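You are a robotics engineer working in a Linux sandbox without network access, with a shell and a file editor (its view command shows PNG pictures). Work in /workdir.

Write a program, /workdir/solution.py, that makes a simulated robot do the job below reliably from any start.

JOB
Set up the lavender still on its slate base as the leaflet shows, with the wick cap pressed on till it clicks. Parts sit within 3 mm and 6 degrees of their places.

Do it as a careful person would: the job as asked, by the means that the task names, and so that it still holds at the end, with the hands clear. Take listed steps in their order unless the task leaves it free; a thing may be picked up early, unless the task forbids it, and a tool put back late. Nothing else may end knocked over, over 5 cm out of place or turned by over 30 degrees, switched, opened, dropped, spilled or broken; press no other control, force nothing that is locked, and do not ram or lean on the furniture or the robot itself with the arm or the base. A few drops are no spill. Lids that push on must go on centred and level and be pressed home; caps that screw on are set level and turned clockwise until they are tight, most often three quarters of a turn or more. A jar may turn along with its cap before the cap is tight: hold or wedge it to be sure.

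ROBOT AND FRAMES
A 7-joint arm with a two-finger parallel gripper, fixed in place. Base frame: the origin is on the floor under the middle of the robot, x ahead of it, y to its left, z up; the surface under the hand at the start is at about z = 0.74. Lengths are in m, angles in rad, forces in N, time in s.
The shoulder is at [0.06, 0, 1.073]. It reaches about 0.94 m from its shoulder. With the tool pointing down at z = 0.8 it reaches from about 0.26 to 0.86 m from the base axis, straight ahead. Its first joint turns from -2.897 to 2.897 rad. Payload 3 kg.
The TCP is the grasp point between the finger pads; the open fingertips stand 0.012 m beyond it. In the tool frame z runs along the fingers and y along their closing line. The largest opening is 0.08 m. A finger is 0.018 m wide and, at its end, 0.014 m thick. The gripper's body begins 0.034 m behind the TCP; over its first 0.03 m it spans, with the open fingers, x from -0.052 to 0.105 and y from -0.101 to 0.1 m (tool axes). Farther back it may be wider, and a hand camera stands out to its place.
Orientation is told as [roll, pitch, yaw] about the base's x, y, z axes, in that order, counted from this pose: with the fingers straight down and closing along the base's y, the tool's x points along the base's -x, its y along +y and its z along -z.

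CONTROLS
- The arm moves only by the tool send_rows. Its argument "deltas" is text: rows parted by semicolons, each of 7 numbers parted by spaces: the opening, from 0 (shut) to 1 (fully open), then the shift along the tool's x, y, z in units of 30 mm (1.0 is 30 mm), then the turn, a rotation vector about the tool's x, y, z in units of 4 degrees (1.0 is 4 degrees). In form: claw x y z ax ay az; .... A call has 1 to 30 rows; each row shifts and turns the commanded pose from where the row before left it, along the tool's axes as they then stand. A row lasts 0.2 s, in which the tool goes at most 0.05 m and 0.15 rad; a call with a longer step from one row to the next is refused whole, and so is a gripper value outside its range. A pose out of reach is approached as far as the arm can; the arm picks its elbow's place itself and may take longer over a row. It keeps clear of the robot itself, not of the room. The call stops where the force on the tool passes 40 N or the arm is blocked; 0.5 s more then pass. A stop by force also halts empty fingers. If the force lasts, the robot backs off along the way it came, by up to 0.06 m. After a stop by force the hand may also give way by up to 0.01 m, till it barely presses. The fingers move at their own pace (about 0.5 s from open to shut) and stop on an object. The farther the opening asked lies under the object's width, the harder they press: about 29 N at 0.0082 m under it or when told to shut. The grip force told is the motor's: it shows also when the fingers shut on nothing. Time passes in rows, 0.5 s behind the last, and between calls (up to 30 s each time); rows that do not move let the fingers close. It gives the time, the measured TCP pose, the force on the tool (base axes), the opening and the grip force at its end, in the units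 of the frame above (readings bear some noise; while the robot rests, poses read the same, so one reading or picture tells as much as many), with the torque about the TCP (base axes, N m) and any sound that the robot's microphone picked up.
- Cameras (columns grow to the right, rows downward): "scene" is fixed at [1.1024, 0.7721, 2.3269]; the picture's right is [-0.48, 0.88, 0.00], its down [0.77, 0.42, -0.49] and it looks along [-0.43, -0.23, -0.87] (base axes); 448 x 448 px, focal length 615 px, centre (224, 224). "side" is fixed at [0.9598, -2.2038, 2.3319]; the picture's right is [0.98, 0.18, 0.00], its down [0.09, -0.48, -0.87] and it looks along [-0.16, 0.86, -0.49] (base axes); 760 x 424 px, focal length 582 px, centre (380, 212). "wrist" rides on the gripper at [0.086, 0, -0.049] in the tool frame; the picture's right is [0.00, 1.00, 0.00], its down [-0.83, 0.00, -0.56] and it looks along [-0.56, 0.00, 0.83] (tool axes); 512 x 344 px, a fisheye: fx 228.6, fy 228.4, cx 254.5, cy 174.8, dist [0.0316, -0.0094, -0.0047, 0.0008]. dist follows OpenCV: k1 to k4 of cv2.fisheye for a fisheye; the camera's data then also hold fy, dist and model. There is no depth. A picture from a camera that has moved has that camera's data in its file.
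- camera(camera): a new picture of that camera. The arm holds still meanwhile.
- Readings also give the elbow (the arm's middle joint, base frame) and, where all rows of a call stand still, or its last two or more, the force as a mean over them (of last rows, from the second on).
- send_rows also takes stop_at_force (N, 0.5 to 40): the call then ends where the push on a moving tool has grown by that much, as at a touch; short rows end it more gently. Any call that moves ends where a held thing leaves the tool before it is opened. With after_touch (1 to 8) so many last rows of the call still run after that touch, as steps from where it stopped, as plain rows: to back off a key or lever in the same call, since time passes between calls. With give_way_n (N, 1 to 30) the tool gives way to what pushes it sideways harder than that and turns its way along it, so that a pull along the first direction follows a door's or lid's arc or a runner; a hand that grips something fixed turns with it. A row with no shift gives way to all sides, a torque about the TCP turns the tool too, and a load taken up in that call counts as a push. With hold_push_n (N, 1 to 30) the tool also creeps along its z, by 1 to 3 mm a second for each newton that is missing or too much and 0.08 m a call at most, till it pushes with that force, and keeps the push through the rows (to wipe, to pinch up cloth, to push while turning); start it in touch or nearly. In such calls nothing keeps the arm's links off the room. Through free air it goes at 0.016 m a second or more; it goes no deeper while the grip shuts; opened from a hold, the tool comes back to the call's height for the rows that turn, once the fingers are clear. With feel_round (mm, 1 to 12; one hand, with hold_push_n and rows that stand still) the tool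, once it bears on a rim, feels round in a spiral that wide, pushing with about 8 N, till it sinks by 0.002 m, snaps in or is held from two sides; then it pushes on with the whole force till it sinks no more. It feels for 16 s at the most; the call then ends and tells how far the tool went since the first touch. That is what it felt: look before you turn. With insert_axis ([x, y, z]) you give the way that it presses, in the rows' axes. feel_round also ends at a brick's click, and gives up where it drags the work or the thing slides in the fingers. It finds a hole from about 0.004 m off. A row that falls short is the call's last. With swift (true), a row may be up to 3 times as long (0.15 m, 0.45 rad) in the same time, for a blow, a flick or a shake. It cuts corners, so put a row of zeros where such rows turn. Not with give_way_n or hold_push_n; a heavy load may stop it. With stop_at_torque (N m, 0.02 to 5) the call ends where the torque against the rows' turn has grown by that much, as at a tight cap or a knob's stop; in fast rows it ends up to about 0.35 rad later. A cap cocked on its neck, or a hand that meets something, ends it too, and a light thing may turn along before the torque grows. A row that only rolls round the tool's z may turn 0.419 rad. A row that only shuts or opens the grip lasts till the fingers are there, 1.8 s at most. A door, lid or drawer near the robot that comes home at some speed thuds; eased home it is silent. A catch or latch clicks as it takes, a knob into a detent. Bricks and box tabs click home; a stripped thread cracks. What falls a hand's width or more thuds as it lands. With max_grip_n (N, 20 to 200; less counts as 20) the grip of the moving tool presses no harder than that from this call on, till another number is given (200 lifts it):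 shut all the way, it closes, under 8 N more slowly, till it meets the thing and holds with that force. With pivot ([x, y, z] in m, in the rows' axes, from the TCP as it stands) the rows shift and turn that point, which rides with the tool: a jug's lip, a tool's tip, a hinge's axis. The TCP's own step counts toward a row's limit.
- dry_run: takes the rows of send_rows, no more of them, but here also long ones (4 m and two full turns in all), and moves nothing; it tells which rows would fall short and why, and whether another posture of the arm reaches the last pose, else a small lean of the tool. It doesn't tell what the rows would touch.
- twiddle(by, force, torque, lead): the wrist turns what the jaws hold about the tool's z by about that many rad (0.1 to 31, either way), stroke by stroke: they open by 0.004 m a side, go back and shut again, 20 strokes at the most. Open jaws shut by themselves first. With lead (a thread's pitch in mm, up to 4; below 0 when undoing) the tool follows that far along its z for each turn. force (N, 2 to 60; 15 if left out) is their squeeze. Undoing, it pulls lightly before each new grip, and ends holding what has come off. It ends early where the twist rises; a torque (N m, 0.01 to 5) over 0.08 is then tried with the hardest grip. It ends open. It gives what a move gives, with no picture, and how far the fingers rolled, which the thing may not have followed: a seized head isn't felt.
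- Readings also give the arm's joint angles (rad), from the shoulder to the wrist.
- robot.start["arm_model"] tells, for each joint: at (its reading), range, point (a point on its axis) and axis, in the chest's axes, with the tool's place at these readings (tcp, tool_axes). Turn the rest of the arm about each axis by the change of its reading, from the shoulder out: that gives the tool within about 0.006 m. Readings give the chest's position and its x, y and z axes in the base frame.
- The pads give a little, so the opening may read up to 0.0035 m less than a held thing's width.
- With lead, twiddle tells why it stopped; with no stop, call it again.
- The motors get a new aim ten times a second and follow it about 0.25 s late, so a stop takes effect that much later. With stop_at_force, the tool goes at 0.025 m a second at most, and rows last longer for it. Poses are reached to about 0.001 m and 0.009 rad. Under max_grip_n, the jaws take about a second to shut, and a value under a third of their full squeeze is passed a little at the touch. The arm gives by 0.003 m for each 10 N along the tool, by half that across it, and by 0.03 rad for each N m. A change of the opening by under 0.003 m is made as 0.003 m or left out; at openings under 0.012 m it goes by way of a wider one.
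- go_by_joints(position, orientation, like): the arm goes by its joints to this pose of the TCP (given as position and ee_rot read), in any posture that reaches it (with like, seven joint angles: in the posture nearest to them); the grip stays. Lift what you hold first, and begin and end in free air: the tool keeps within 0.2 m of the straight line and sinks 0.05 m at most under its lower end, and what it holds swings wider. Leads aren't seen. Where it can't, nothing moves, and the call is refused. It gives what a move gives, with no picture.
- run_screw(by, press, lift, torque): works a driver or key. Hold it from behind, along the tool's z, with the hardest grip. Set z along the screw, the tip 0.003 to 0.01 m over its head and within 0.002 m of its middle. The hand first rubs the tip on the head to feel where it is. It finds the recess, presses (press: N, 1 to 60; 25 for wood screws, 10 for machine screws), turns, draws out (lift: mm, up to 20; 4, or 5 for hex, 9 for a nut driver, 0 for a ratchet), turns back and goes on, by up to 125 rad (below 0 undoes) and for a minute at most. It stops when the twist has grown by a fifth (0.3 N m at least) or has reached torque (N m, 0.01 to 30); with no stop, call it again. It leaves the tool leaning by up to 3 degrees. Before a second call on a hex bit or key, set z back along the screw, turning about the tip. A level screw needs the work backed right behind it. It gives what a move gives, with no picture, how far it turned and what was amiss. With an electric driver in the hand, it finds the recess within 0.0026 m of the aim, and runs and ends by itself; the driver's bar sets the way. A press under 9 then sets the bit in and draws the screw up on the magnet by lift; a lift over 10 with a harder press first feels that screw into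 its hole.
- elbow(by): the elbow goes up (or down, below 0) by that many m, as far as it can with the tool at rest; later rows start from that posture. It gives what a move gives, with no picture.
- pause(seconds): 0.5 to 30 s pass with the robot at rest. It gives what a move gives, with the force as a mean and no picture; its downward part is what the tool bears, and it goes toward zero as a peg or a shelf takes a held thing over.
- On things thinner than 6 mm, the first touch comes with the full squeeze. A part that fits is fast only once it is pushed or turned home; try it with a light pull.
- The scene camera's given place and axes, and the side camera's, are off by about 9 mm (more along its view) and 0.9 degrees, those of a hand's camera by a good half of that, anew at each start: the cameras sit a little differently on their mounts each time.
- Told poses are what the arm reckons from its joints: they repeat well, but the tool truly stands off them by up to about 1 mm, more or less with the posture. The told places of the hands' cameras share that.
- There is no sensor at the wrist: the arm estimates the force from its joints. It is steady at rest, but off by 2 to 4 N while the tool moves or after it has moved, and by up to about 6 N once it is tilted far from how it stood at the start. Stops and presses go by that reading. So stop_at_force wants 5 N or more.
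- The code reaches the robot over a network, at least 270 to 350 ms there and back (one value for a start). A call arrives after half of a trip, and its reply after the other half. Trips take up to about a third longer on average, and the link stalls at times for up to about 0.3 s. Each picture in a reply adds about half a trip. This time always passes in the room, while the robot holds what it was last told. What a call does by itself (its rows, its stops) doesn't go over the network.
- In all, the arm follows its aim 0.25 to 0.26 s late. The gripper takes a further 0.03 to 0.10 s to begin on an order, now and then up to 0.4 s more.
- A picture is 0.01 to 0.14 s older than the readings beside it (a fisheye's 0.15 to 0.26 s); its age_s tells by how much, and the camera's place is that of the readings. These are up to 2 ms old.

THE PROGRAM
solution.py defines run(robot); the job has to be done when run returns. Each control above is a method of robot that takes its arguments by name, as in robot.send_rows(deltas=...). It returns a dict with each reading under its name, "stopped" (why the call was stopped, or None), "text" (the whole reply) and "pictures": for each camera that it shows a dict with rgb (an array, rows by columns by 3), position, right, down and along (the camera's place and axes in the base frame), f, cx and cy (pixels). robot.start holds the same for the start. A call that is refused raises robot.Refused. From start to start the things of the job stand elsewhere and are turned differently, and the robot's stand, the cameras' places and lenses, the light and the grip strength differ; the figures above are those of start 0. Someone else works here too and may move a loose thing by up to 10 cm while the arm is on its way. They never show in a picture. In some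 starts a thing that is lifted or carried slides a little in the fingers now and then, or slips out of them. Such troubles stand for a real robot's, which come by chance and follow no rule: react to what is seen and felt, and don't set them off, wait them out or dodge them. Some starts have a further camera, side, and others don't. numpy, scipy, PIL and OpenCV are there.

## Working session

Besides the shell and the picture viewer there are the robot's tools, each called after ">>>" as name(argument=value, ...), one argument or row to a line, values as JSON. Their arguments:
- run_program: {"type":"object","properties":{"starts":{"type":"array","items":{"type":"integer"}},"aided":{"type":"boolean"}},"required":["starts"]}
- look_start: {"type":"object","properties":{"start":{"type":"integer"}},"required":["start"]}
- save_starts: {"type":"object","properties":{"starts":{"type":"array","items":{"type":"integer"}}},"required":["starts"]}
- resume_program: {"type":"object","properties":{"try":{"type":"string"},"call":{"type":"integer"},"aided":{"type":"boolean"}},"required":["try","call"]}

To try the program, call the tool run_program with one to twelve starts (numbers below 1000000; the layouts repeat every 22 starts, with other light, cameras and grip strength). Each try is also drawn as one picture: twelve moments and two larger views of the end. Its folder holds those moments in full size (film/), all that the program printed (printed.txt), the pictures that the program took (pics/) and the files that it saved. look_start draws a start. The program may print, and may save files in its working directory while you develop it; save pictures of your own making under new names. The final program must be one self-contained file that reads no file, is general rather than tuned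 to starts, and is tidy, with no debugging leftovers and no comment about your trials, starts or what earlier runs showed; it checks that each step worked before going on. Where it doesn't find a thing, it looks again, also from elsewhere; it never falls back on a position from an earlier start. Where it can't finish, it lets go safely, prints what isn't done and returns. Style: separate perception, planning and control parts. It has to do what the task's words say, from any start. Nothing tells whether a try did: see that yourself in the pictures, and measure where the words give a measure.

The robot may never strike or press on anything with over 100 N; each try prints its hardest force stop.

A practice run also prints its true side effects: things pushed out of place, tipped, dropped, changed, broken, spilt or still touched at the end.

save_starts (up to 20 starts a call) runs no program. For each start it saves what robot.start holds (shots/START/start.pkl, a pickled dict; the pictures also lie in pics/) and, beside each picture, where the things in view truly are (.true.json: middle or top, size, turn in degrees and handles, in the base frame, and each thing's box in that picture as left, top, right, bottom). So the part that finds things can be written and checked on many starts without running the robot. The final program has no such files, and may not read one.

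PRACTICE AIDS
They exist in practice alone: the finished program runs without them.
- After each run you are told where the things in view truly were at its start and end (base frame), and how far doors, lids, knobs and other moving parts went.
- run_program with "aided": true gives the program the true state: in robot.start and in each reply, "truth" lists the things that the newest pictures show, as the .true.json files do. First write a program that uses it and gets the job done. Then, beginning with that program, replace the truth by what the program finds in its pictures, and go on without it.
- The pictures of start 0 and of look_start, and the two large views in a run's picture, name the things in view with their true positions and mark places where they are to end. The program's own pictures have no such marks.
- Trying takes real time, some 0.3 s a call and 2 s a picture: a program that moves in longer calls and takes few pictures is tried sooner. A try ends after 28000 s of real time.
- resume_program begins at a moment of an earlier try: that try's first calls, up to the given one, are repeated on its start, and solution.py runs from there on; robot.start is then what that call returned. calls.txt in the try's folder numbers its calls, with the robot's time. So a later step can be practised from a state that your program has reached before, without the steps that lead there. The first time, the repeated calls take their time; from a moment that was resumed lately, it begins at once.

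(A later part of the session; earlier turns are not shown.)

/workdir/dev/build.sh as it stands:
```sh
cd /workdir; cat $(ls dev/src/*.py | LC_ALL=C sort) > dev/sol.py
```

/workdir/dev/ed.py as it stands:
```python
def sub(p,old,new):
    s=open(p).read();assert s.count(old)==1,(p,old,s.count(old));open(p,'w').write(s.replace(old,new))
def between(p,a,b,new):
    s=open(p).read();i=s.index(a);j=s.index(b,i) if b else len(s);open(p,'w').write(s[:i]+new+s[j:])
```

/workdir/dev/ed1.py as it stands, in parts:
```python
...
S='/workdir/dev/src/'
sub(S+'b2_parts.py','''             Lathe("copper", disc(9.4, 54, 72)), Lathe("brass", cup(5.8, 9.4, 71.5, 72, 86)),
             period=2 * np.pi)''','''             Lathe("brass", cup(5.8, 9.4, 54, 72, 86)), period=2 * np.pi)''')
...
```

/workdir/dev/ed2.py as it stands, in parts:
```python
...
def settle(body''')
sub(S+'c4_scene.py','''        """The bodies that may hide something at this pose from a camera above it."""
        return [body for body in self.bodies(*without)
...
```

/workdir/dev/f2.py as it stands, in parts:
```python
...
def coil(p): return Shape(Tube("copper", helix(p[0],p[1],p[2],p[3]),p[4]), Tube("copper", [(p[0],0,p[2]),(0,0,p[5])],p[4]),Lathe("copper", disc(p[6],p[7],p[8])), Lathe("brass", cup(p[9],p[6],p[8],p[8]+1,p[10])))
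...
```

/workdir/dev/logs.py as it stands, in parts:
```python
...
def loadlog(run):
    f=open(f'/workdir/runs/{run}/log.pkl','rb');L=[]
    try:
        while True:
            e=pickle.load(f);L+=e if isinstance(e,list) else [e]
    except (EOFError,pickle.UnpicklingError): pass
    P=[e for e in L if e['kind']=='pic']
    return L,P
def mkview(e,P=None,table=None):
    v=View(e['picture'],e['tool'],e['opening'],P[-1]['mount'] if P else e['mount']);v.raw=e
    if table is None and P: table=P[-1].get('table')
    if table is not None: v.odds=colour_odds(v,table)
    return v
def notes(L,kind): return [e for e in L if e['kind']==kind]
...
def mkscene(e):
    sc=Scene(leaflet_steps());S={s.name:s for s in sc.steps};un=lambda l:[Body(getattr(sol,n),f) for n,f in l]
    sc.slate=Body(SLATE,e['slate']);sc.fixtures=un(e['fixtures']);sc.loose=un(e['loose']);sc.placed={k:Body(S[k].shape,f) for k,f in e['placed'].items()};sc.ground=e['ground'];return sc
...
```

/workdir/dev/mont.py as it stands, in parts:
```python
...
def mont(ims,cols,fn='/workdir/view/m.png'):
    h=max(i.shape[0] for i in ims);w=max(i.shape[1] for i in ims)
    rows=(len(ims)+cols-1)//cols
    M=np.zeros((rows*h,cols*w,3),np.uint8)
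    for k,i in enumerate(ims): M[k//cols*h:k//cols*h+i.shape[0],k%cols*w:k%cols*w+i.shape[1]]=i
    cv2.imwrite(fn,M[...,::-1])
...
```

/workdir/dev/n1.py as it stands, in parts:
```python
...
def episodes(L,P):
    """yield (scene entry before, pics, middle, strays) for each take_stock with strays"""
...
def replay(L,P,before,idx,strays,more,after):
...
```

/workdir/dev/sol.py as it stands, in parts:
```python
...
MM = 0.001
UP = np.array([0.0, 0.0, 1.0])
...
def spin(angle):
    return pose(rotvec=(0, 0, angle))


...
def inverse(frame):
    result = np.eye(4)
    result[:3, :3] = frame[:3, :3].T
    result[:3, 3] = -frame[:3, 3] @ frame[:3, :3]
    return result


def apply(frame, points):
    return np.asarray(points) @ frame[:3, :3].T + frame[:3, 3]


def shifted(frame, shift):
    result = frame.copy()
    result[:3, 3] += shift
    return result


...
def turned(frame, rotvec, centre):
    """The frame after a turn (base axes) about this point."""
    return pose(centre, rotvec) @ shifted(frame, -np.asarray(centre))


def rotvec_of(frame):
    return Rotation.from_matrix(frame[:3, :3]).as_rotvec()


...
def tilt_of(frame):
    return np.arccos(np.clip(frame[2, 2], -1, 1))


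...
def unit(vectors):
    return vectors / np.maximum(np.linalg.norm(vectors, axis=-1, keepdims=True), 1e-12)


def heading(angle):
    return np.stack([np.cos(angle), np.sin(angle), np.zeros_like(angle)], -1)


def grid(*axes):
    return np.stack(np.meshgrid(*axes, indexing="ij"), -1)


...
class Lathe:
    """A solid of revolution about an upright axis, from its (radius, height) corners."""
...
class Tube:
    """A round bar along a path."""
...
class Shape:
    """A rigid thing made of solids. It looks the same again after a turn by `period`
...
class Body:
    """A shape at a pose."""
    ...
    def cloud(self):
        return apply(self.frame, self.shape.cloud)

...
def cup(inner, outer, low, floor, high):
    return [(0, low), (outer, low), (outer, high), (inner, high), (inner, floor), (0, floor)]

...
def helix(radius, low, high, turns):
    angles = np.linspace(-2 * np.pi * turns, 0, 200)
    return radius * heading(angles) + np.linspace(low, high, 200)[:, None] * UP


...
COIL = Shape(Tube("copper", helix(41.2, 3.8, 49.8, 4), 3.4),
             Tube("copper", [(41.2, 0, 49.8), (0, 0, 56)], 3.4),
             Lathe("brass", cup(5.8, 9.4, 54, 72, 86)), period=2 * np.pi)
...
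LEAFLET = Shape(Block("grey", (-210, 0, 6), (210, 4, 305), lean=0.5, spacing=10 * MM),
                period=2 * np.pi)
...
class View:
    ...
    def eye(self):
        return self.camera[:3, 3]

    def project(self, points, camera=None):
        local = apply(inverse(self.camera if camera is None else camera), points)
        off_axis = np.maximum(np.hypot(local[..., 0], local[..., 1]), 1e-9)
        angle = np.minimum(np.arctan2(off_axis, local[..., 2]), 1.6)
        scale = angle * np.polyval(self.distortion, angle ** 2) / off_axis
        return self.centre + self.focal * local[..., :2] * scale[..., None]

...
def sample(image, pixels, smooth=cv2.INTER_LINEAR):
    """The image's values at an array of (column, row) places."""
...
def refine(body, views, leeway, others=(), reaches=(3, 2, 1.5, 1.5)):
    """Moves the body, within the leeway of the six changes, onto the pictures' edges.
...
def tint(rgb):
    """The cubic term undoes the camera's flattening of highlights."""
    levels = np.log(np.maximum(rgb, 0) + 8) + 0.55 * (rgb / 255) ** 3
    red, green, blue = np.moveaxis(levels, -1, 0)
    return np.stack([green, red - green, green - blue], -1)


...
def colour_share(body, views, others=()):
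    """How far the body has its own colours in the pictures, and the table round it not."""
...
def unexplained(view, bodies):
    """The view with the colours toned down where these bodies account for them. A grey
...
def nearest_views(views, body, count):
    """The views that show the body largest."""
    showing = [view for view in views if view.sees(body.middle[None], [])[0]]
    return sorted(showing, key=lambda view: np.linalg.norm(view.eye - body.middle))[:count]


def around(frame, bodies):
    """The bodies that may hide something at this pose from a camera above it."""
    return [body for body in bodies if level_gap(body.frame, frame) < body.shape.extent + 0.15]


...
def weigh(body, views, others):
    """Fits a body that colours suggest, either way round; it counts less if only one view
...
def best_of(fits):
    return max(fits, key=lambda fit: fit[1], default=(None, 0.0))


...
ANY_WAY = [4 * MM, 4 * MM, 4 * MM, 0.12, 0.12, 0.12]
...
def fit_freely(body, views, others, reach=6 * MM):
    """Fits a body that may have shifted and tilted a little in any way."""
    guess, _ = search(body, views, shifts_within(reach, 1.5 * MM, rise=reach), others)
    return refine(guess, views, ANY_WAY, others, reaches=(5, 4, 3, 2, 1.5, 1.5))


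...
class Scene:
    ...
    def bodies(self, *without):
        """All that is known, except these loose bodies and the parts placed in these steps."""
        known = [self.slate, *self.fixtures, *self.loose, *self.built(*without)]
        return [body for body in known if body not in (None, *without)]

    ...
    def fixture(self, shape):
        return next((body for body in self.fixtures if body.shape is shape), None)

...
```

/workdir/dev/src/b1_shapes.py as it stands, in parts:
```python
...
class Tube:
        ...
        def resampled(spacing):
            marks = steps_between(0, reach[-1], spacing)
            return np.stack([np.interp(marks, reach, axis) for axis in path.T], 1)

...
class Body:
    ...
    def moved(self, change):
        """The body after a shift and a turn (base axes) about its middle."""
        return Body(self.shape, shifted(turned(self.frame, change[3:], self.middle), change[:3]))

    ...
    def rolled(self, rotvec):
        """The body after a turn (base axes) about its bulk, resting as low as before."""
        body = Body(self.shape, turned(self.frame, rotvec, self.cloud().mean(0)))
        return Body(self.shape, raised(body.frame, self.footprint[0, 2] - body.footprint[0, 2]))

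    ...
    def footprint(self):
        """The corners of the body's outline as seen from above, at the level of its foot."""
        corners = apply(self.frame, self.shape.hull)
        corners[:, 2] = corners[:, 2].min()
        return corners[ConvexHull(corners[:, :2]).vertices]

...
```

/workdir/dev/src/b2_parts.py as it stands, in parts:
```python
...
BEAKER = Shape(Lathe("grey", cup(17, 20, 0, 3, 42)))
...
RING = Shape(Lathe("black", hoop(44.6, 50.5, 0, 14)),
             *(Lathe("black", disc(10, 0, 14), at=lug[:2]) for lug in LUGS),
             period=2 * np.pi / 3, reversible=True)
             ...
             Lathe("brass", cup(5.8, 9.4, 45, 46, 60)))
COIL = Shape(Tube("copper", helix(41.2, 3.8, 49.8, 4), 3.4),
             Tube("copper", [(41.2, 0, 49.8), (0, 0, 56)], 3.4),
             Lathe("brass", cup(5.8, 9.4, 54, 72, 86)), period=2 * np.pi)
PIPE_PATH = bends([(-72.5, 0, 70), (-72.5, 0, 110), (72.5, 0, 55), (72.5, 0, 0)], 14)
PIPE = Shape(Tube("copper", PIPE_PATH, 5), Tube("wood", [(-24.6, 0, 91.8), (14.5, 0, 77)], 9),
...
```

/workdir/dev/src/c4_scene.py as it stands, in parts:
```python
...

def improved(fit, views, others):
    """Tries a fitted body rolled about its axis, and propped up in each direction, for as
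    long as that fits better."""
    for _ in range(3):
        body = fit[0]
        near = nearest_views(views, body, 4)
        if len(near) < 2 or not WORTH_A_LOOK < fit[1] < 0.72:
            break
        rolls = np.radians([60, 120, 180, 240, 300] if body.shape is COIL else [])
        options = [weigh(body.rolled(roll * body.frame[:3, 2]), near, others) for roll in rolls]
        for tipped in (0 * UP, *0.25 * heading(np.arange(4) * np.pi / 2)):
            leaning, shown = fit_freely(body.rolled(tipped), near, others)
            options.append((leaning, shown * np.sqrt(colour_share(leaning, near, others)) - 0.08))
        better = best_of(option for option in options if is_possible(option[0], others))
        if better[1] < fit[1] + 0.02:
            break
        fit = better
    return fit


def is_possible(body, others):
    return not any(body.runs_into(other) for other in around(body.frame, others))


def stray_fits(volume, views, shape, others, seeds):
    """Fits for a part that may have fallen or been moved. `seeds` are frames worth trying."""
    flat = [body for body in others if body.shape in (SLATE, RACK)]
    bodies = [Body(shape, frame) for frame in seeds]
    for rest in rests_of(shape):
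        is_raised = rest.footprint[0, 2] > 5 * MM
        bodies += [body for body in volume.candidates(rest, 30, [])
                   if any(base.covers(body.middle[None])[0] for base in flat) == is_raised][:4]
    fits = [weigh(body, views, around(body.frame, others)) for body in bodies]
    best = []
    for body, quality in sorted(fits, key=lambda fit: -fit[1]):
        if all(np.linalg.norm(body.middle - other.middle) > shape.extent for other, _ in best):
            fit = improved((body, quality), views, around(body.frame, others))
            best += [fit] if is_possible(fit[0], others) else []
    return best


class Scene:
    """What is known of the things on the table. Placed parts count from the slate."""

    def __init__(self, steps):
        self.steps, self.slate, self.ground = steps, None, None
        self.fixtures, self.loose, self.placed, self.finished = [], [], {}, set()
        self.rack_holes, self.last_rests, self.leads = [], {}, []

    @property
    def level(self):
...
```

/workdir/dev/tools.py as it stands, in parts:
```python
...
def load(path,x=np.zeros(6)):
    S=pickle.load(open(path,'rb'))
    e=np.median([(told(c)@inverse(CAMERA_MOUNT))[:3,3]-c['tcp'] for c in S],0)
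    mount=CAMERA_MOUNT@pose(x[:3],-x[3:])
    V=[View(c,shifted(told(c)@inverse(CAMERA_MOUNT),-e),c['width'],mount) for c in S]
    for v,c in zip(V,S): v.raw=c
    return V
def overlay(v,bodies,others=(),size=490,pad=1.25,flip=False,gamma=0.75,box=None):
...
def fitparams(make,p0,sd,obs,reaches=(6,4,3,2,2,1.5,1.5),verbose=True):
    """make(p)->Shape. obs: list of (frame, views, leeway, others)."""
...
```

View /workdir/view/m.png

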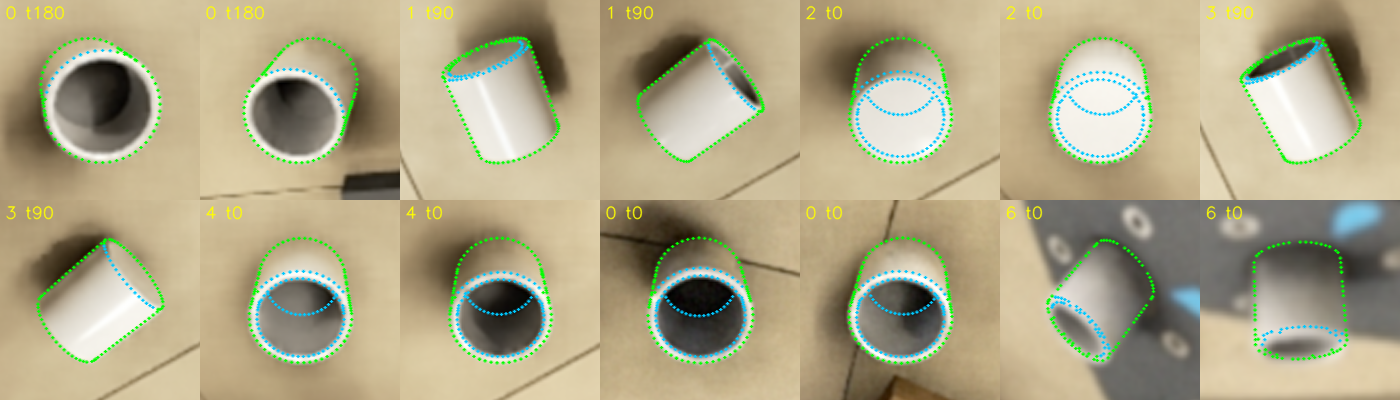

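```bash
cd /workdir/dev; cat > n3.py <<'E'
from n1 import *
import cProfile,pstats
L,P=loadlog('014_start7');E=list(episodes(L,P))
pr=cProfile.Profile();pr.enable()
V,got,dt,sc=replay(L,P,*E[2]);pr.disable();b=got[0]['body']
pstats.Stats(pr).sort_stats('cumtime').print_stats(16)
mont([overlay(v,[b],size=350,pad=1.3) for v in V],4)
E
python n3.py | cut -c1-150 | tail -22
```

```text
   Ordered by: cumulative time
   List reduced from 379 to 16 due to restriction <16>

   ncalls  tottime  percall  cumtime  percall filename:lineno(function)
        1    0.000    0.000  195.628  195.628 /workdir/dev/n1.py:19(replay)
        1    0.000    0.000  195.178  195.178 /workdir/dev/sol.py:1182(find_strays)
        1    0.002    0.002  194.841  194.841 /workdir/dev/sol.py:1003(stray_fits)
       69    0.001    0.000  166.656    2.415 /workdir/dev/sol.py:843(weigh)
   216/78    0.000    0.000  166.441    2.134 /workdir/dev/sol.py:853(best_of)
  558/146    0.007    0.000  166.441    1.140 {built-in method builtins.max}
      207    0.001    0.000  166.425    0.804 /workdir/dev/sol.py:849(<genexpr>)
      138    0.006    0.000  166.424    1.206 /workdir/dev/sol.py:830(settle)
     5048    0.586    0.000  154.502    0.031 /workdir/dev/sol.py:538(__init__)
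    36232   15.341    0.000  147.583    0.004 /workdir/dev/sol.py:294(blocks)
     1282    4.174    0.003  137.045    0.107 /workdir/dev/sol.py:593(search)
     1380    0.023    0.000  131.669    0.095 /workdir/dev/sol.py:837(<genexpr>)
        6    0.002    0.000  118.834   19.806 /workdir/dev/sol.py:979(improved)
    32508  109.879    0.003  111.200    0.003 /workdir/dev/sol.py:205(holds)
     6644    0.930    0.000   82.829    0.012 /workdir/dev/sol.py:517(sees)
    26122    0.226    0.000   79.635    0.003 /workdir/dev/sol.py:339(blocks)
```

View /workdir/view/m.png

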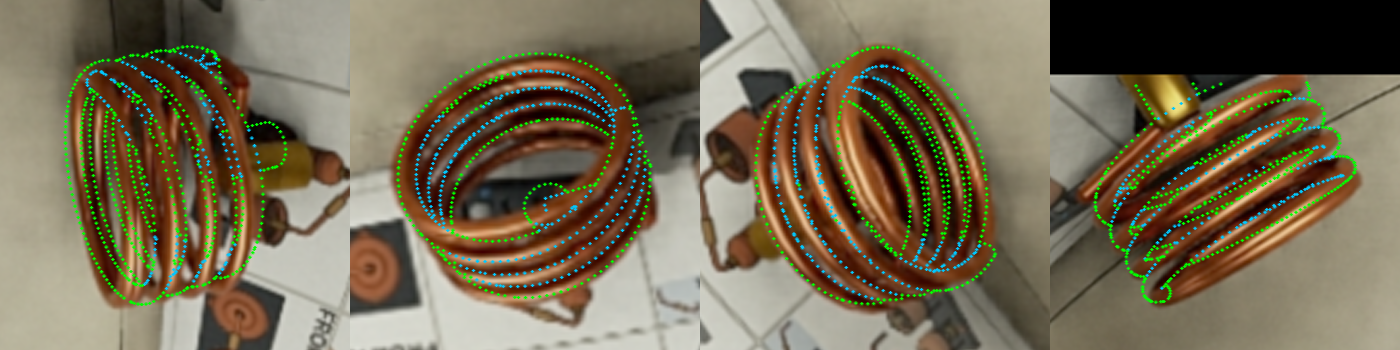

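```bash
cd /workdir/dev; cat > ed3.py <<'E'
from ed import *
S='/workdir/dev/src/'
between(S+'b1_shapes.py','        self.spine = cKDTree(resampled(MM))','class Block:','''        self.spine = cKDTree(resampled(MM))
        self.low = path.min(0) - self.radius - 3 * MM
        empty = np.ones(self.cells(path.max(0) + self.radius + 3 * MM), bool)
        empty[tuple(self.cells(self.spine.data).T)] = False
        self.close = ndimage.distance_transform_edt(empty) < radius + 1.3

    def cells(self, points):
        return ((points - self.low) / MM).astype(int)

    def holds(self, points):
        held = self.close[tuple(np.clip(self.cells(points), 0, np.array(self.close.shape) - 1).T)]
        distance, index = self.spine.query(points[held])
        held[held] = (distance < self.radius - 0.45 * MM) & (index > 0) & (index < self.spine.n - 1)
        return held


''')
E
python ed3.py; sh build.sh; cat > n4.py <<'E'
from n1 import *
L,P=loadlog('014_start7');E=list(episodes(L,P))
t=time.time();V,got,dt,sc=replay(L,P,*E[2]);b=got[0]['body'];print(dt,got[0]['quality'])
oth=[o for o in sc.bodies() if o.shape is LEAFLET];rng=np.random.default_rng(0);R=[]
for i in range(120):
    c=b.rolled(rng.uniform(-3.14,3.14)*b.frame[:3,2]).rolled(rng.normal(0,0.12,3)*[0.5,0.5,1.3]).moved(np.r_[rng.normal(0,0.006,2),0,0,0,0])
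    f,s=fit_freely(c,V,oth);R.append((s*np.sqrt(colour_share(f,V,oth)),f))
R.sort(key=lambda r:-r[0])
for q,f in R[:8]: d=inverse(b.frame)@f.frame;print(round(q,2),(d[:3,3]*1000).round(1),np.degrees(rotvec_of(d)).round(0),np.degrees(tilt_of(f.frame)).round(),f.footprint[0,2].round(4))
mont([overlay(v,[R[0][1]],size=350,pad=1.3) for v in V],4)
E
time python n4.py
```

```text
125.68860006332397 0.5349377850267668
0.58 [-1.4 -0.3 -3.7] [  -6.   -6. -124.] 83.0 0.7407
0.55 [-0.3 -0.7  1.8] [-2.  2. 40.] 87.0 0.7401
0.55 [-0.4  0.3  1.1] [ 1.  1. 20.] 90.0 0.7401
0.54 [-2.4 -3.  -1. ] [ 3.  5. 66.] 90.0 0.7373
0.54 [ 0.7 -0.   2. ] [-4. -5. -2.] 86.0 0.7411
0.53 [-2.9 -3.4 -5.4] [-2.  5. 21.] 87.0 0.7376
0.53 [ 0.5 -0.2  1. ] [ -2.  -7. -43.] 86.0 0.7412
0.53 [-0.6 -1.6 -2.8] [4. 2. 0.] 94.0 0.7353
real	3m6.135s
user	3m4.071s
sys	0m1.013s
```

View /workdir/view/m.png

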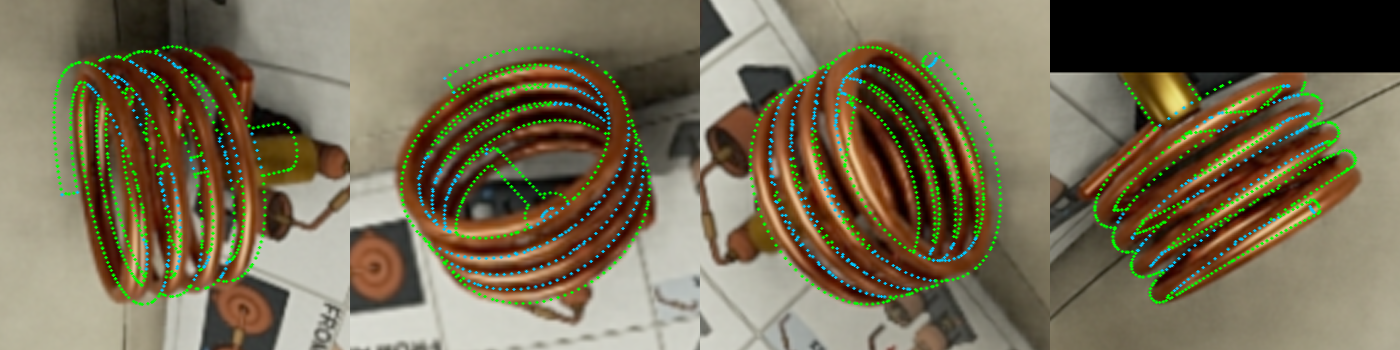

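```bash
cd /workdir/dev; cat > n5.py <<'E'
from n1 import *
L,P=loadlog('014_start7');b=Body(COIL,notes(L,'stray')[2]['body']);b=b.moved(np.r_[0.025,0.02,0,0,0,0])
ims=[]
for i in (94,95,96,97,91,93):
    v=mkview(P[i],P);px=v.project(b.cloud());c=(px.min(0)+px.max(0))/2;h=(px.max(0)-px.min(0)).max()/2*1.35
    ims.append(lab(overlay(v,[],size=430,box=(*c,h)) if 0 else cv2.warpAffine(P[i]['picture']['rgb'],np.array([[215/h,0,215-215/h*c[0]],[0,215/h,215-215/h*c[1]]]),(430,430),flags=cv2.INTER_CUBIC),i))
mont(ims,3)
E
python n5.py
```

```text
(no output)
```

View /workdir/view/m.png

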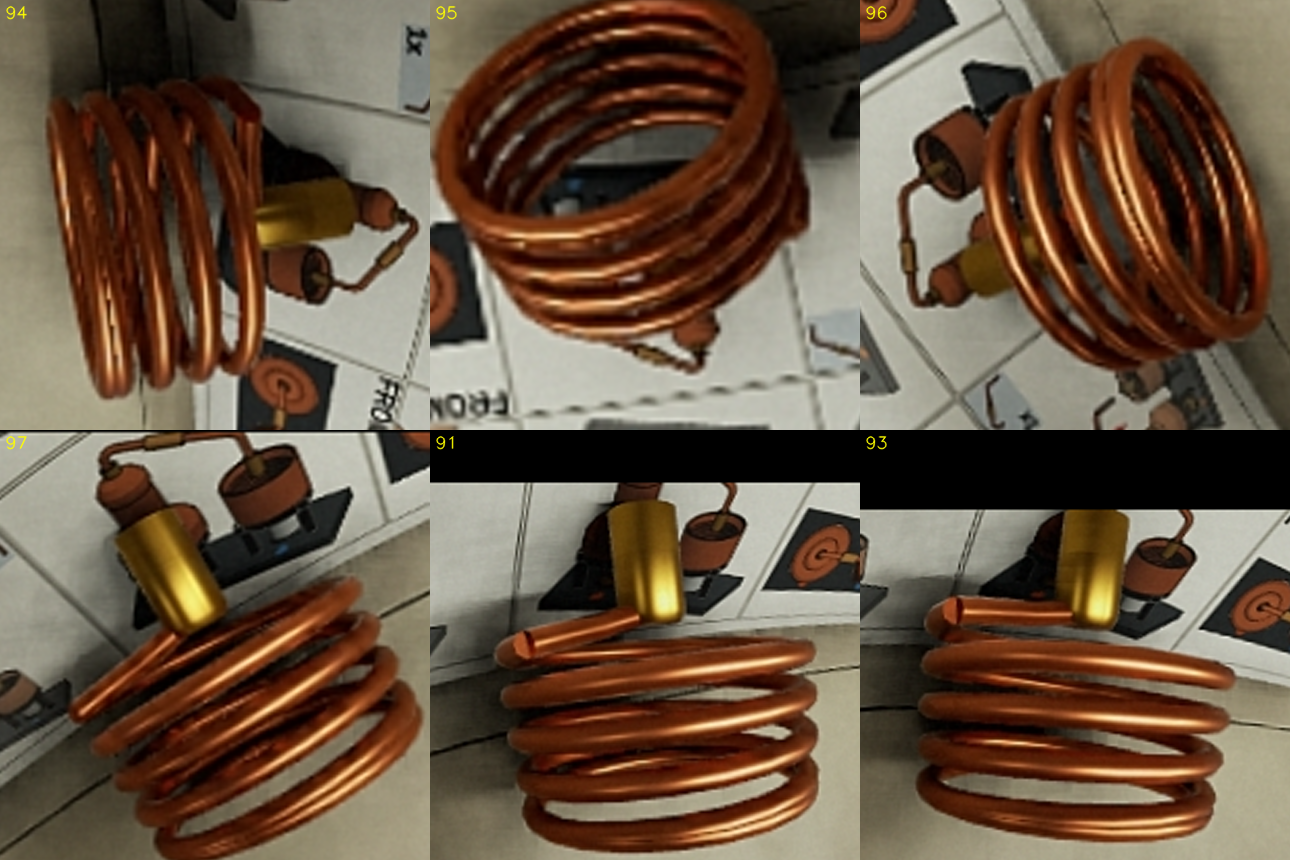

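```bash
cd /workdir/dev; cat > n6.py <<'E'
from n1 import *
def make(p):
    R,r,z0,lo,hi,sp,s0=p
    return Shape(Tube("copper",helix(R,z0,z0,0.999),r),Tube("copper", helix(R, lo, hi, 4), r),Tube("copper", [(R, 0, hi), (0, 0, sp)], r),Lathe("brass", cup(5.8, 9.4, s0, 72, 86)), period=2 * np.pi)
p0=[41.2,3.4,3.4,5,53,57,54]
L,P=loadlog('014_start7');b=Body(make(p0),pickle.load(open('/tmp/coil.pkl','rb'))) if 0 else None
sc=mkscene(notes(L,'before')[3]);oth=[o for o in sc.bodies() if o.shape is LEAFLET]
V=[mkview(P[i],P) for i in (94,95,96,97,91,93)];sh=make(p0)
b=Body(sh,notes(L,'stray')[2]['body']).rolled(np.pi*UP);b=b.moved(np.r_[np.array([0.806,0.333,0.785])-b.middle,0,0,0])
rng=np.random.default_rng(0);R=[]
for i in range(60):
    c=b.rolled(rng.uniform(-3.14,3.14)*b.frame[:3,2]).rolled(rng.normal(0,0.1,3)*[0.5,0.5,1.3]).moved(np.r_[rng.normal(0,0.005,2),0,0,0,0])
    f,s=fit_freely(c,V,oth);R.append((s*np.sqrt(colour_share(f,V,oth)),f))
R.sort(key=lambda r:-r[0])
for q,f in R[:5]: d=inverse(R[0][1].frame)@f.frame;print(round(q,2),(d[:3,3]*1000).round(1),np.degrees(rotvec_of(d)).round(0),np.degrees(tilt_of(f.frame)).round(),f.footprint[0,2].round(4))
f=R[0][1];pickle.dump(f.frame,open('/tmp/coil.pkl','wb'))
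sh,obs,p=fitparams(make,p0,[1,0.3,1,2,2,2,2],[(f.frame,V,np.array(ANY_WAY),oth)],reaches=(4,3,2,2,1.5))
f=Body(sh,obs[0][0]);print(refine(f,V,ANY_WAY,oth)[1],f.frame)
mont([overlay(v,[f],size=420,pad=1.15) for v in V],3)
E
time python n6.py
```

```text
0.43 [0. 0. 0.] [0. 0. 0.] 87.0 0.7433
0.43 [-3.2 -2.6 -2.7] [ -3.   3. -35.] 86.0 0.7414
0.43 [-4.1 -3.2 -3. ] [ -7.   4. -89.] 87.0 0.741
0.42 [-3.  -3.1  0.4] [ 1.  2. -9.] 88.0 0.7408
0.42 [-3.9 -4.3  3.5] [ 1.  8. 82.] 85.0 0.7403
  p [41.27  3.43  3.47  4.58 52.32 57.24 53.8 ] sd [0.1 0.  0.4 0.4 0.4 0.6 0.5]
0.5560609043872425 [[-0.47 -0.19  0.86  0.77]
 [ 0.84  0.22  0.5   0.31]
 [-0.28  0.96  0.05  0.79]
 [ 0.    0.    0.    1.  ]]
real	0m58.650s
user	0m58.370s
sys	0m0.677s
```

View /workdir/view/m.png

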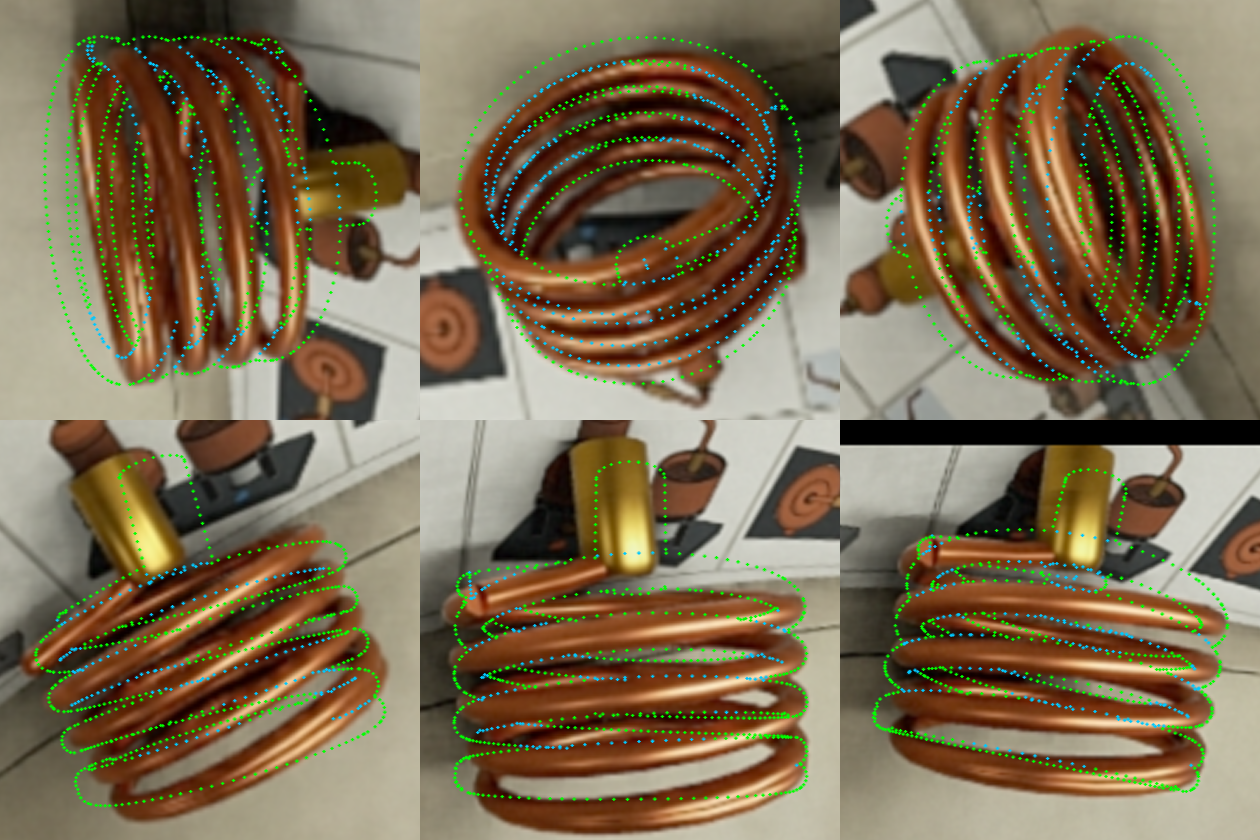

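```bash
cd /workdir/dev; cat > n7.py <<'E'
from n1 import *
L,P=loadlog('014_start7');V=[mkview(P[i],P) for i in (94,95,96,97,91,93)]
f=Body(COIL,pickle.load(open('/tmp/coil.pkl','rb')))
# triangulate the brass stem from its colour
for v in V:
    px=v.project(f.cloud());lo,hi=px.min(0).astype(int)-25,px.max(0).astype(int)+25
G=grid(np.arange(0.78,0.90,0.002),np.arange(0.29,0.41,0.002),np.arange(0.74,0.86,0.002)).reshape(-1,3)
s=np.array([sample(v.odds['brass'],v.project(G))/255 for v in [V[i] for i in (0,2,3,4)]]);m=G[(s>0.4).all(0)]
print(len(m),m.mean(0).round(4).tolist(),np.linalg.svd(m-m.mean(0),full_matrices=False)[2][0], 'model',apply(f.frame,[0,0,0.07]).round(4).tolist(),f.frame[:3,2])
print([np.round(v.eye,3).tolist() for v in V])
sc=mkscene(notes(L,'before')[3]);print(sc.fixture(LEAFLET).frame)
E
python n7.py; grep -o "cooling coil[^;]*" ../runs/014_start7/printed.txt | head; ls ../runs/014_start7
```

```text
807 [0.8315, 0.3559, 0.8003] [ 0.73  0.54 -0.43] model [0.8292, 0.3427, 0.791] [0.87 0.5  0.05]
[[0.665, 0.353, 0.938], [0.612, 0.239, 0.914], [0.736, 0.193, 0.94], [0.792, 0.297, 0.97], [0.736, 0.367, 0.91], [0.731, 0.356, 0.909]]
[[ 0.71  0.7   0.    0.8 ]
 [-0.7   0.71  0.    0.36]
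 [ 0.    0.    1.    0.74]
 [ 0.    0.    0.    1.  ]]
calls.txt
film
film.png
log.pkl
log.txt
pics
printed.txt
solution.py
```

```bash
cd /workdir/dev; python - <<'E'
s=open('n6.py').read()
s=s.replace("rng=np.random.default_rng(0);R=[]","""b=Body(sh,pickle.load(open('/tmp/coil.pkl','rb')));c0=apply(b.frame,[0,0,0.027]);d=unit(np.array([0.8315,0.3559,0.8003])-c0)
b=Body(sh,turned(b.frame,np.cross(b.frame[:3,2],d),c0));b=Body(sh,shifted(b.frame,np.array([0.8315,0.3559,0.8003])-apply(b.frame,[0,0,0.07])))
rng=np.random.default_rng(0);R=[]""").replace("c=b.rolled(rng.uniform(-3.14,3.14)*b.frame[:3,2]).rolled(rng.normal(0,0.1,3)*[0.5,0.5,1.3]).moved(np.r_[rng.normal(0,0.005,2),0,0,0,0])","c=Body(sh,turned(b.frame@spin(rng.uniform(-1.5,1.5)),rng.normal(0,0.1,3),apply(b.frame,[0,0,0.07])))").replace("/tmp/coil.pkl','wb","/tmp/coil2.pkl','wb")
open('n6b.py','w').write(s)
E
python n6b.py
```

```text
0.55 [0. 0. 0.] [0. 0. 0.] 77.0 0.739
0.53 [ 1.   1.  -0.1] [  1.   1. -54.] 76.0 0.7404
0.52 [-2.1  1.1  0.4] [  2.   4. -18.] 75.0 0.7381
0.51 [-3.8 -3.3  0.5] [ -4.   0. -98.] 73.0 0.7352
0.51 [-6.9  1.3  0.7] [ -3.   5. -85.] 72.0 0.7349
  p [41.44  3.05  2.95  4.67 51.99 57.64 54.28] sd [0.1 0.  0.2 0.2 0.2 0.5 0.4]
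0.682076761763909 [[-0.47  0.51  0.72  0.78]
 [ 0.21 -0.73  0.65  0.31]
 [ 0.86  0.46  0.23  0.78]
 [ 0.    0.    0.    1.  ]]
```

View /workdir/view/m.png

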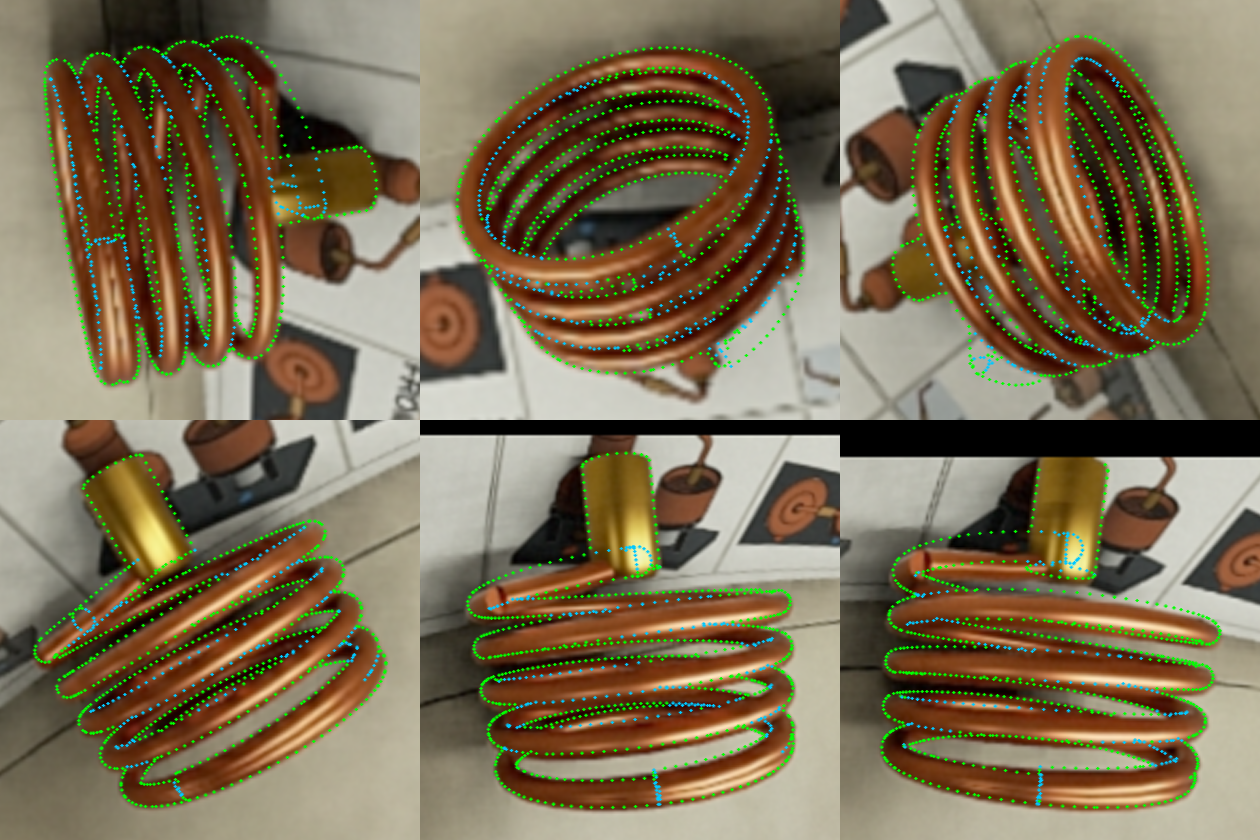

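```bash
cd /workdir/dev; cat > n8.py <<'E'
from n1 import *
def make(p):
    R,r,z0,lo,hi,sp,s0=p
    return Shape(Tube("copper",helix(R,z0,z0,0.999),r),Tube("copper", helix(R, lo, hi, 4), r),Tube("copper", [(R, 0, hi), (0, 0, sp)], r),Lathe("brass", cup(5.8, 9.4, s0, 72, 86)), period=2 * np.pi)
p0=[41.4,3.1,3.1,3.1,50.3,55,54.3]
L,P=loadlog('014_start7');sc=mkscene(notes(L,'before')[3]);oth=[o for o in sc.bodies() if o.shape is LEAFLET]
V=[mkview(P[i],P) for i in (94,95,96,97,91,93)];sh=make(p0);F=pickle.load(open('/tmp/coil2.pkl','rb'))
R=[(refine(Body(sh,F@spin(a)),V,[1e-3]*3+[0.02]*3,oth),a) for a in np.radians(range(-80,-30,5))];print([round(r[0][1],2) for r in R])
obs=[(max(R,key=lambda r:r[0][1])[0][0].frame,V,np.array(ANY_WAY),oth)]
for run in ('012_start0','012_start3','012_start5','012_start10','012_start11','014_start9','014_start13'):
    L,P=loadlog(run);n=-1;last=None
    for e in L:
        if e['kind']=='pic': n+=1
        if e['kind']=='look' and e['step']=='coil' and tilt_of(e['body'])<0.01: last=(e['body'],n)
    if last: obs.append((last[0],[mkview(P[last[1]],P)],np.array([2e-3,2e-3,0,0,0,0.1]),[]))
    del L,P
print('old',[round(refine(Body(COIL,o[0]),o[1],o[2],o[3])[1],2) for o in obs])
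sh,obs,p=fitparams(make,p0,[1,0.3,1,2,2,2,2],obs,reaches=(3,2,2,1.5,1.5))
print('new',[round(refine(Body(sh,o[0]),o[1],o[2],o[3])[1],2) for o in obs])
mont([overlay(v,[Body(sh,obs[0][0])],size=420,pad=1.15) for v in (V[0],V[4])]+[overlay(obs[1][1][0],[Body(sh,obs[1][0])],size=420,pad=1.15)],3)
E
python n8.py
```

```text
[np.float64(0.65), np.float64(0.66), np.float64(0.68), np.float64(0.69), np.float64(0.69), np.float64(0.7), np.float64(0.76), np.float64(0.74), np.float64(0.73), np.float64(0.73)]
old [np.float64(0.79), np.float64(0.63), np.float64(0.46), np.float64(0.82), np.float64(0.7), np.float64(0.67), np.float64(0.8)]
  p [41.47  3.35  3.52  3.35 49.61 55.12 54.61] sd [0.  0.  0.1 0.1 0.1 0.3 0.3]
new [np.float64(0.83), np.float64(0.8), np.float64(0.46), np.float64(0.85), np.float64(0.89), np.float64(0.56), np.float64(0.88)]
```

View /workdir/view/m.png

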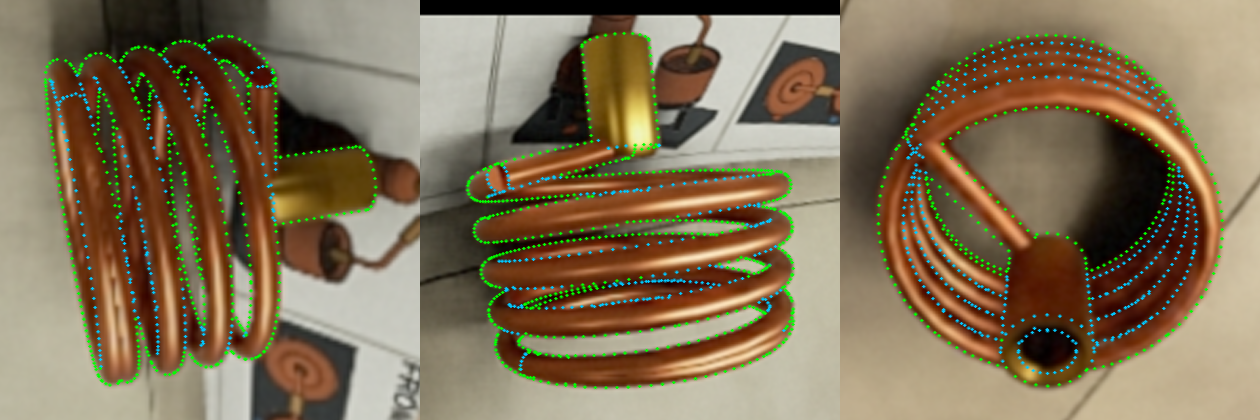

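```bash
cd /workdir/dev; cat > ed4.py <<'E'
from ed import *
S='/workdir/dev/src/'
between(S+'b2_parts.py','COIL = Shape(','PIPE_PATH','''COIL = Shape(Tube("copper", helix(41.5, 3.4, 49.6, 4), 3.4),
             Tube("copper", helix(41.5, 3.4, 3.4, 1), 3.4),
             Tube("copper", [(41.5, 0, 49.6), (0, 0, 55.1)], 3.4),
             Lathe("brass", cup(5.8, 9.4, 54.6, 72, 86)), period=2 * np.pi)
''')
between(S+'c4_scene.py','def improved(','def is_possible(','''def fit_colours(body, views):
    """Shifts and turns the body in any way till the views show its colours best."""
    shape, random = body.shape, np.random.default_rng(0)
    picks = {colour: random.choice(np.flatnonzero(shape.colours == colour), 60)
             for colour in np.unique(shape.colours)}
    for spread in (1, 0.8, 0.6, 0.4, 0.3, 0.2):
        changes = spread * random.normal(size=(400, 6)) * np.repeat([6 * MM, 0.22], 3)
        frames = np.array([body.moved(change).frame for change in changes])
        scores = np.zeros(len(frames))
        for (colour, pick), view in itertools.product(picks.items(), views):
            points, normals = (vectors[pick] @ frames[:, :3, :3].swapaxes(1, 2)
                               for vectors in (shape.points, shape.normals))
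            points += frames[:, None, :3, 3]
            facing = np.sum(normals * unit(view.eye - points), -1) > 0
            odds = sample(view.odds[colour], view.project(points))
            scores += np.sqrt(np.mean(shape.colours == colour)) * (odds * facing).sum(1) / (facing.sum(1) + 1)
        body = body.moved(changes[np.argsort(-scores)[:12]].mean(0))
    return body


def propped(body, views, others):
    """The best fit near this body that needn't rest flat; it counts a little less."""
    views, fits = nearest_views(views, body, 4), []
    guess = fit_colours(body, views)
    rolls = np.arange(0, body.shape.period, 0.5) if body.shape in (RING, COIL) else [0]
    for frame in (body.frame, *(guess.frame @ spin(roll) for roll in rolls)):
        fitted, shown = fit_freely(Body(body.shape, frame), views, others, reach=4 * MM)
        fits.append((fitted, shown * np.sqrt(colour_share(fitted, views, others)) - 0.08))
    return best_of(fits)


def mouth_shown(beaker, views):
    """How clearly the beaker is darker inside its rim, where the views look into it."""
    circle = heading(np.linspace(0, 2 * np.pi, 16, endpoint=False))
    marks = apply(beaker.frame, (np.array([18.5, 13])[:, None, None] * circle + 42 * UP) * MM)
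    evidence = 0.0
    for view in nearest_views(views, beaker, 4):
        rim, inside = tint(sample(view.rgb, view.project(marks)))[..., 0].mean(1)
        evidence += (rim - inside - 0.12) * max(unit(view.eye - marks[0, 0]) @ beaker.frame[:3, 2], 0)
    return evidence


''')
between(S+'c4_scene.py','    fits = [weigh(body, views, around','class Scene:','''    fits = [weigh(body, views, around(body.frame, others)) for body in bodies]
    fits = [(body, quality * (0.88 if tilt_of(body.frame) > 2.4 else 1)) for body, quality in fits]
    best = []
    for body, quality in sorted(fits, key=lambda fit: -fit[1]):
        if any(np.linalg.norm(body.middle - other.middle) < shape.extent for other, _ in best):
            continue
        options = [(body, quality)]
        if len(best) < 3 and 0.12 < quality < 0.72 and len(nearest_views(views, body, 2)) == 2:
            options.append(propped(body, views, around(body.frame, others)))
        best += sorted((fit for fit in options if is_possible(fit[0], others)), key=lambda fit: -fit[1])[:1]
    if shape is BEAKER:
        flip = turned(np.eye(4), (0, np.pi, 0), BEAKER.middle)
        best = [(max(body, Body(BEAKER, body.frame @ flip), key=lambda way: mouth_shown(way, views)), quality)
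                for body, quality in best]
    return best


''')
E
python ed4.py; sh build.sh; python n1.py 014_start2 "[0,1,2,3,4,6,8,14]" & (python n1.py 014_start7 "[2]"; python n1.py 014_start15 "[1,6]"); wait
```

```text
014_start2 0 BEAKER pics [22]+4 at [516. 387.] old [523, 329, 763] t180 q0.76 | new [523, 329, 763] t0 q0.72 3s
014_start2 1 BEAKER pics [29]+4 at [635. 187.] old [633, 195, 761] t90 q0.78 | new [633, 195, 762] t90 q0.74 3s
014_start2 2 BEAKER pics [36]+4 at [623. 198.] old [626, 197, 760] t180 q0.78 | new [626, 197, 760] t180 q0.78 3s
014_start2 3 BEAKER pics [43]+4 at [635. 187.] old [624, 196, 762] t90 q0.80 | new [624, 196, 762] t90 q0.81 3s
014_start2 4 BEAKER pics [50]+4 at [626. 195.] old [629, 191, 763] t0 q0.79 | new [629, 191, 763] t0 q0.79 2s
014_start2 6 LEG pics [73]+4 at [396. 520.] old [183, 636, 749] t90 q0.52 | new [397, 508, 749] t90 q0.75 7s
014_start2 6 CARTRIDGE pics [73]+4 at [396. 520.] old [327, 436, 754] t0 q0.81 | new [327, 436, 754] t0 q0.81 7s
014_start2 8 LEG pics [81]+4 at [183. 636.] old [115, 746, 745] t91 q0.41 | new [380, 528, 749] t90 q0.36 3s
014_start2 14 LEG pics [115]+4 at [192. 672.] old [167, 442, 787] t0 q0.71 | new [387, 516, 749] t90 q0.33 3s
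014_start7 2 COIL pics [87]+4 at [732. 272.] old [782, 313, 785] t90 q0.45 | new [805, 333, 785] t90 q0.51 55s
014_start15 1 LEG pics [36]+4 at [167. 606.] old [80, 703, 746] t90 q0.47 | new [156, 628, 746] t90 q0.63 3s
014_start15 6 BEAKER pics [58]+4 at [166. 505.] old [396, 506, 766] t92 q0.38 | new [486, 523, 778] t0 q0.72 5s
014_start15 6 LEG pics [58]+4 at [166. 505.] old [85, 684, 746] t90 q0.65 | new [156, 629, 746] t90 q0.73 5s
```

```bash
cd /workdir/dev; cat > n9.py <<'E'
from n1 import *
L,P=loadlog('014_start7');E=list(episodes(L,P))
T=pickle.load(open('/tmp/coil2.pkl','rb'))@spin(np.radians(-50))
op=sol.propped;oc=sol.fit_colours
def d(F): x=inverse(T)@F;return f"{((apply(x,COIL.middle)-COIL.middle)*1000).round(1)} {np.degrees(rotvec_of(x)).round()}"
def fc(b,v): r=oc(b,v);print('from',d(b.frame),'colours',d(r.frame));return r
def pp(b,v,o): r=op(b,v,o);print('propped',d(r[0].frame),round(r[1],2),is_possible(r[0],o),is_possible(Body(COIL,T),o));return r
sol.propped=pp;sol.fit_colours=fc
V,got,dt,sc=replay(L,P,*E[2])
oth=around(T,sc.bodies());oth=[o for o in oth if o.shape is not COIL]
V=[unexplained(v,oth) for v in V];f,s=fit_freely(Body(COIL,T),V,oth);print(s,colour_share(f,V,oth),d(f.frame))
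E
python n9.py
```

```text
from [-0.4 -6.1 -2.8] [ 14.  -0. -12.] colours [-2.8 -4.5  5.3] [  2.  -3. -20.]
propped [-1.3 -1.5  1.4] [  2.  -1. -17.] 0.5 True True
from [-56.8   0.3  22.3] [ 12. -13. -14.] colours [-33.  -17.4  24.8] [  7. -25. -20.]
propped [-30.1 -21.8  22.1] [-26. -17. 120.] 0.38 True True
from [-75.2   9.6  -7.3] [104.  15. -29.] colours [-66.3   0.8  -5.5] [147. -13. -57.]
propped [-66.1   6.   -6.9] [  31. -128.   12.] 0.18 False True
0.7952214485205314 0.8574675810122679 [ 0.5  0.9 -0.1] [0. 1. 3.]
```

```bash
cd /workdir/dev; cat > ed5.py <<'E'
from ed import *
S='/workdir/dev/src/'
between(S+'c4_scene.py','def propped(','def mouth_shown(','''def propped(body, views, others):
    """The best fit near this body that needn't rest flat; it counts a little less."""
    views = nearest_views(views, body, 4)

    def weighed(frame):
        fitted, shown = fit_freely(Body(body.shape, frame), views, others, reach=4 * MM)
        return fitted, shown * np.sqrt(colour_share(fitted, views, others)) - 0.08

    fits = [weighed(body.frame), weighed(fit_colours(body, views).frame)]
    if body.shape in (RING, COIL):
        fits += [weighed(fits[1][0].frame @ spin(roll)) for roll in np.arange(0.5, body.shape.period, 0.5)]
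    return best_of(fits + [weighed(best_of(fits)[0].frame @ spin(roll)) for roll in (-0.2, 0, 0.2)])


''')
E
python ed5.py; sh build.sh; python n9.py
```

```text
from [-0.4 -6.1 -2.8] [ 14.  -0. -12.] colours [-2.8 -4.5  5.3] [  2.  -3. -20.]
propped [ 0.5  0.9 -0.1] [0. 1. 3.] 0.66 True True
from [-56.8   0.3  22.3] [ 12. -13. -14.] colours [-33.  -17.4  24.8] [  7. -25. -20.]
propped [-20.5 -16.7  19.1] [-29. -14. 129.] 0.39 True True
from [-75.2   9.6  -7.3] [104.  15. -29.] colours [-66.3   0.8  -5.5] [147. -13. -57.]
propped [-70.4   4.5 -11. ] [150.   7. -63.] 0.16 False True
0.7952214485205314 0.8574675810122679 [ 0.5  0.9 -0.1] [0. 1. 3.]
```

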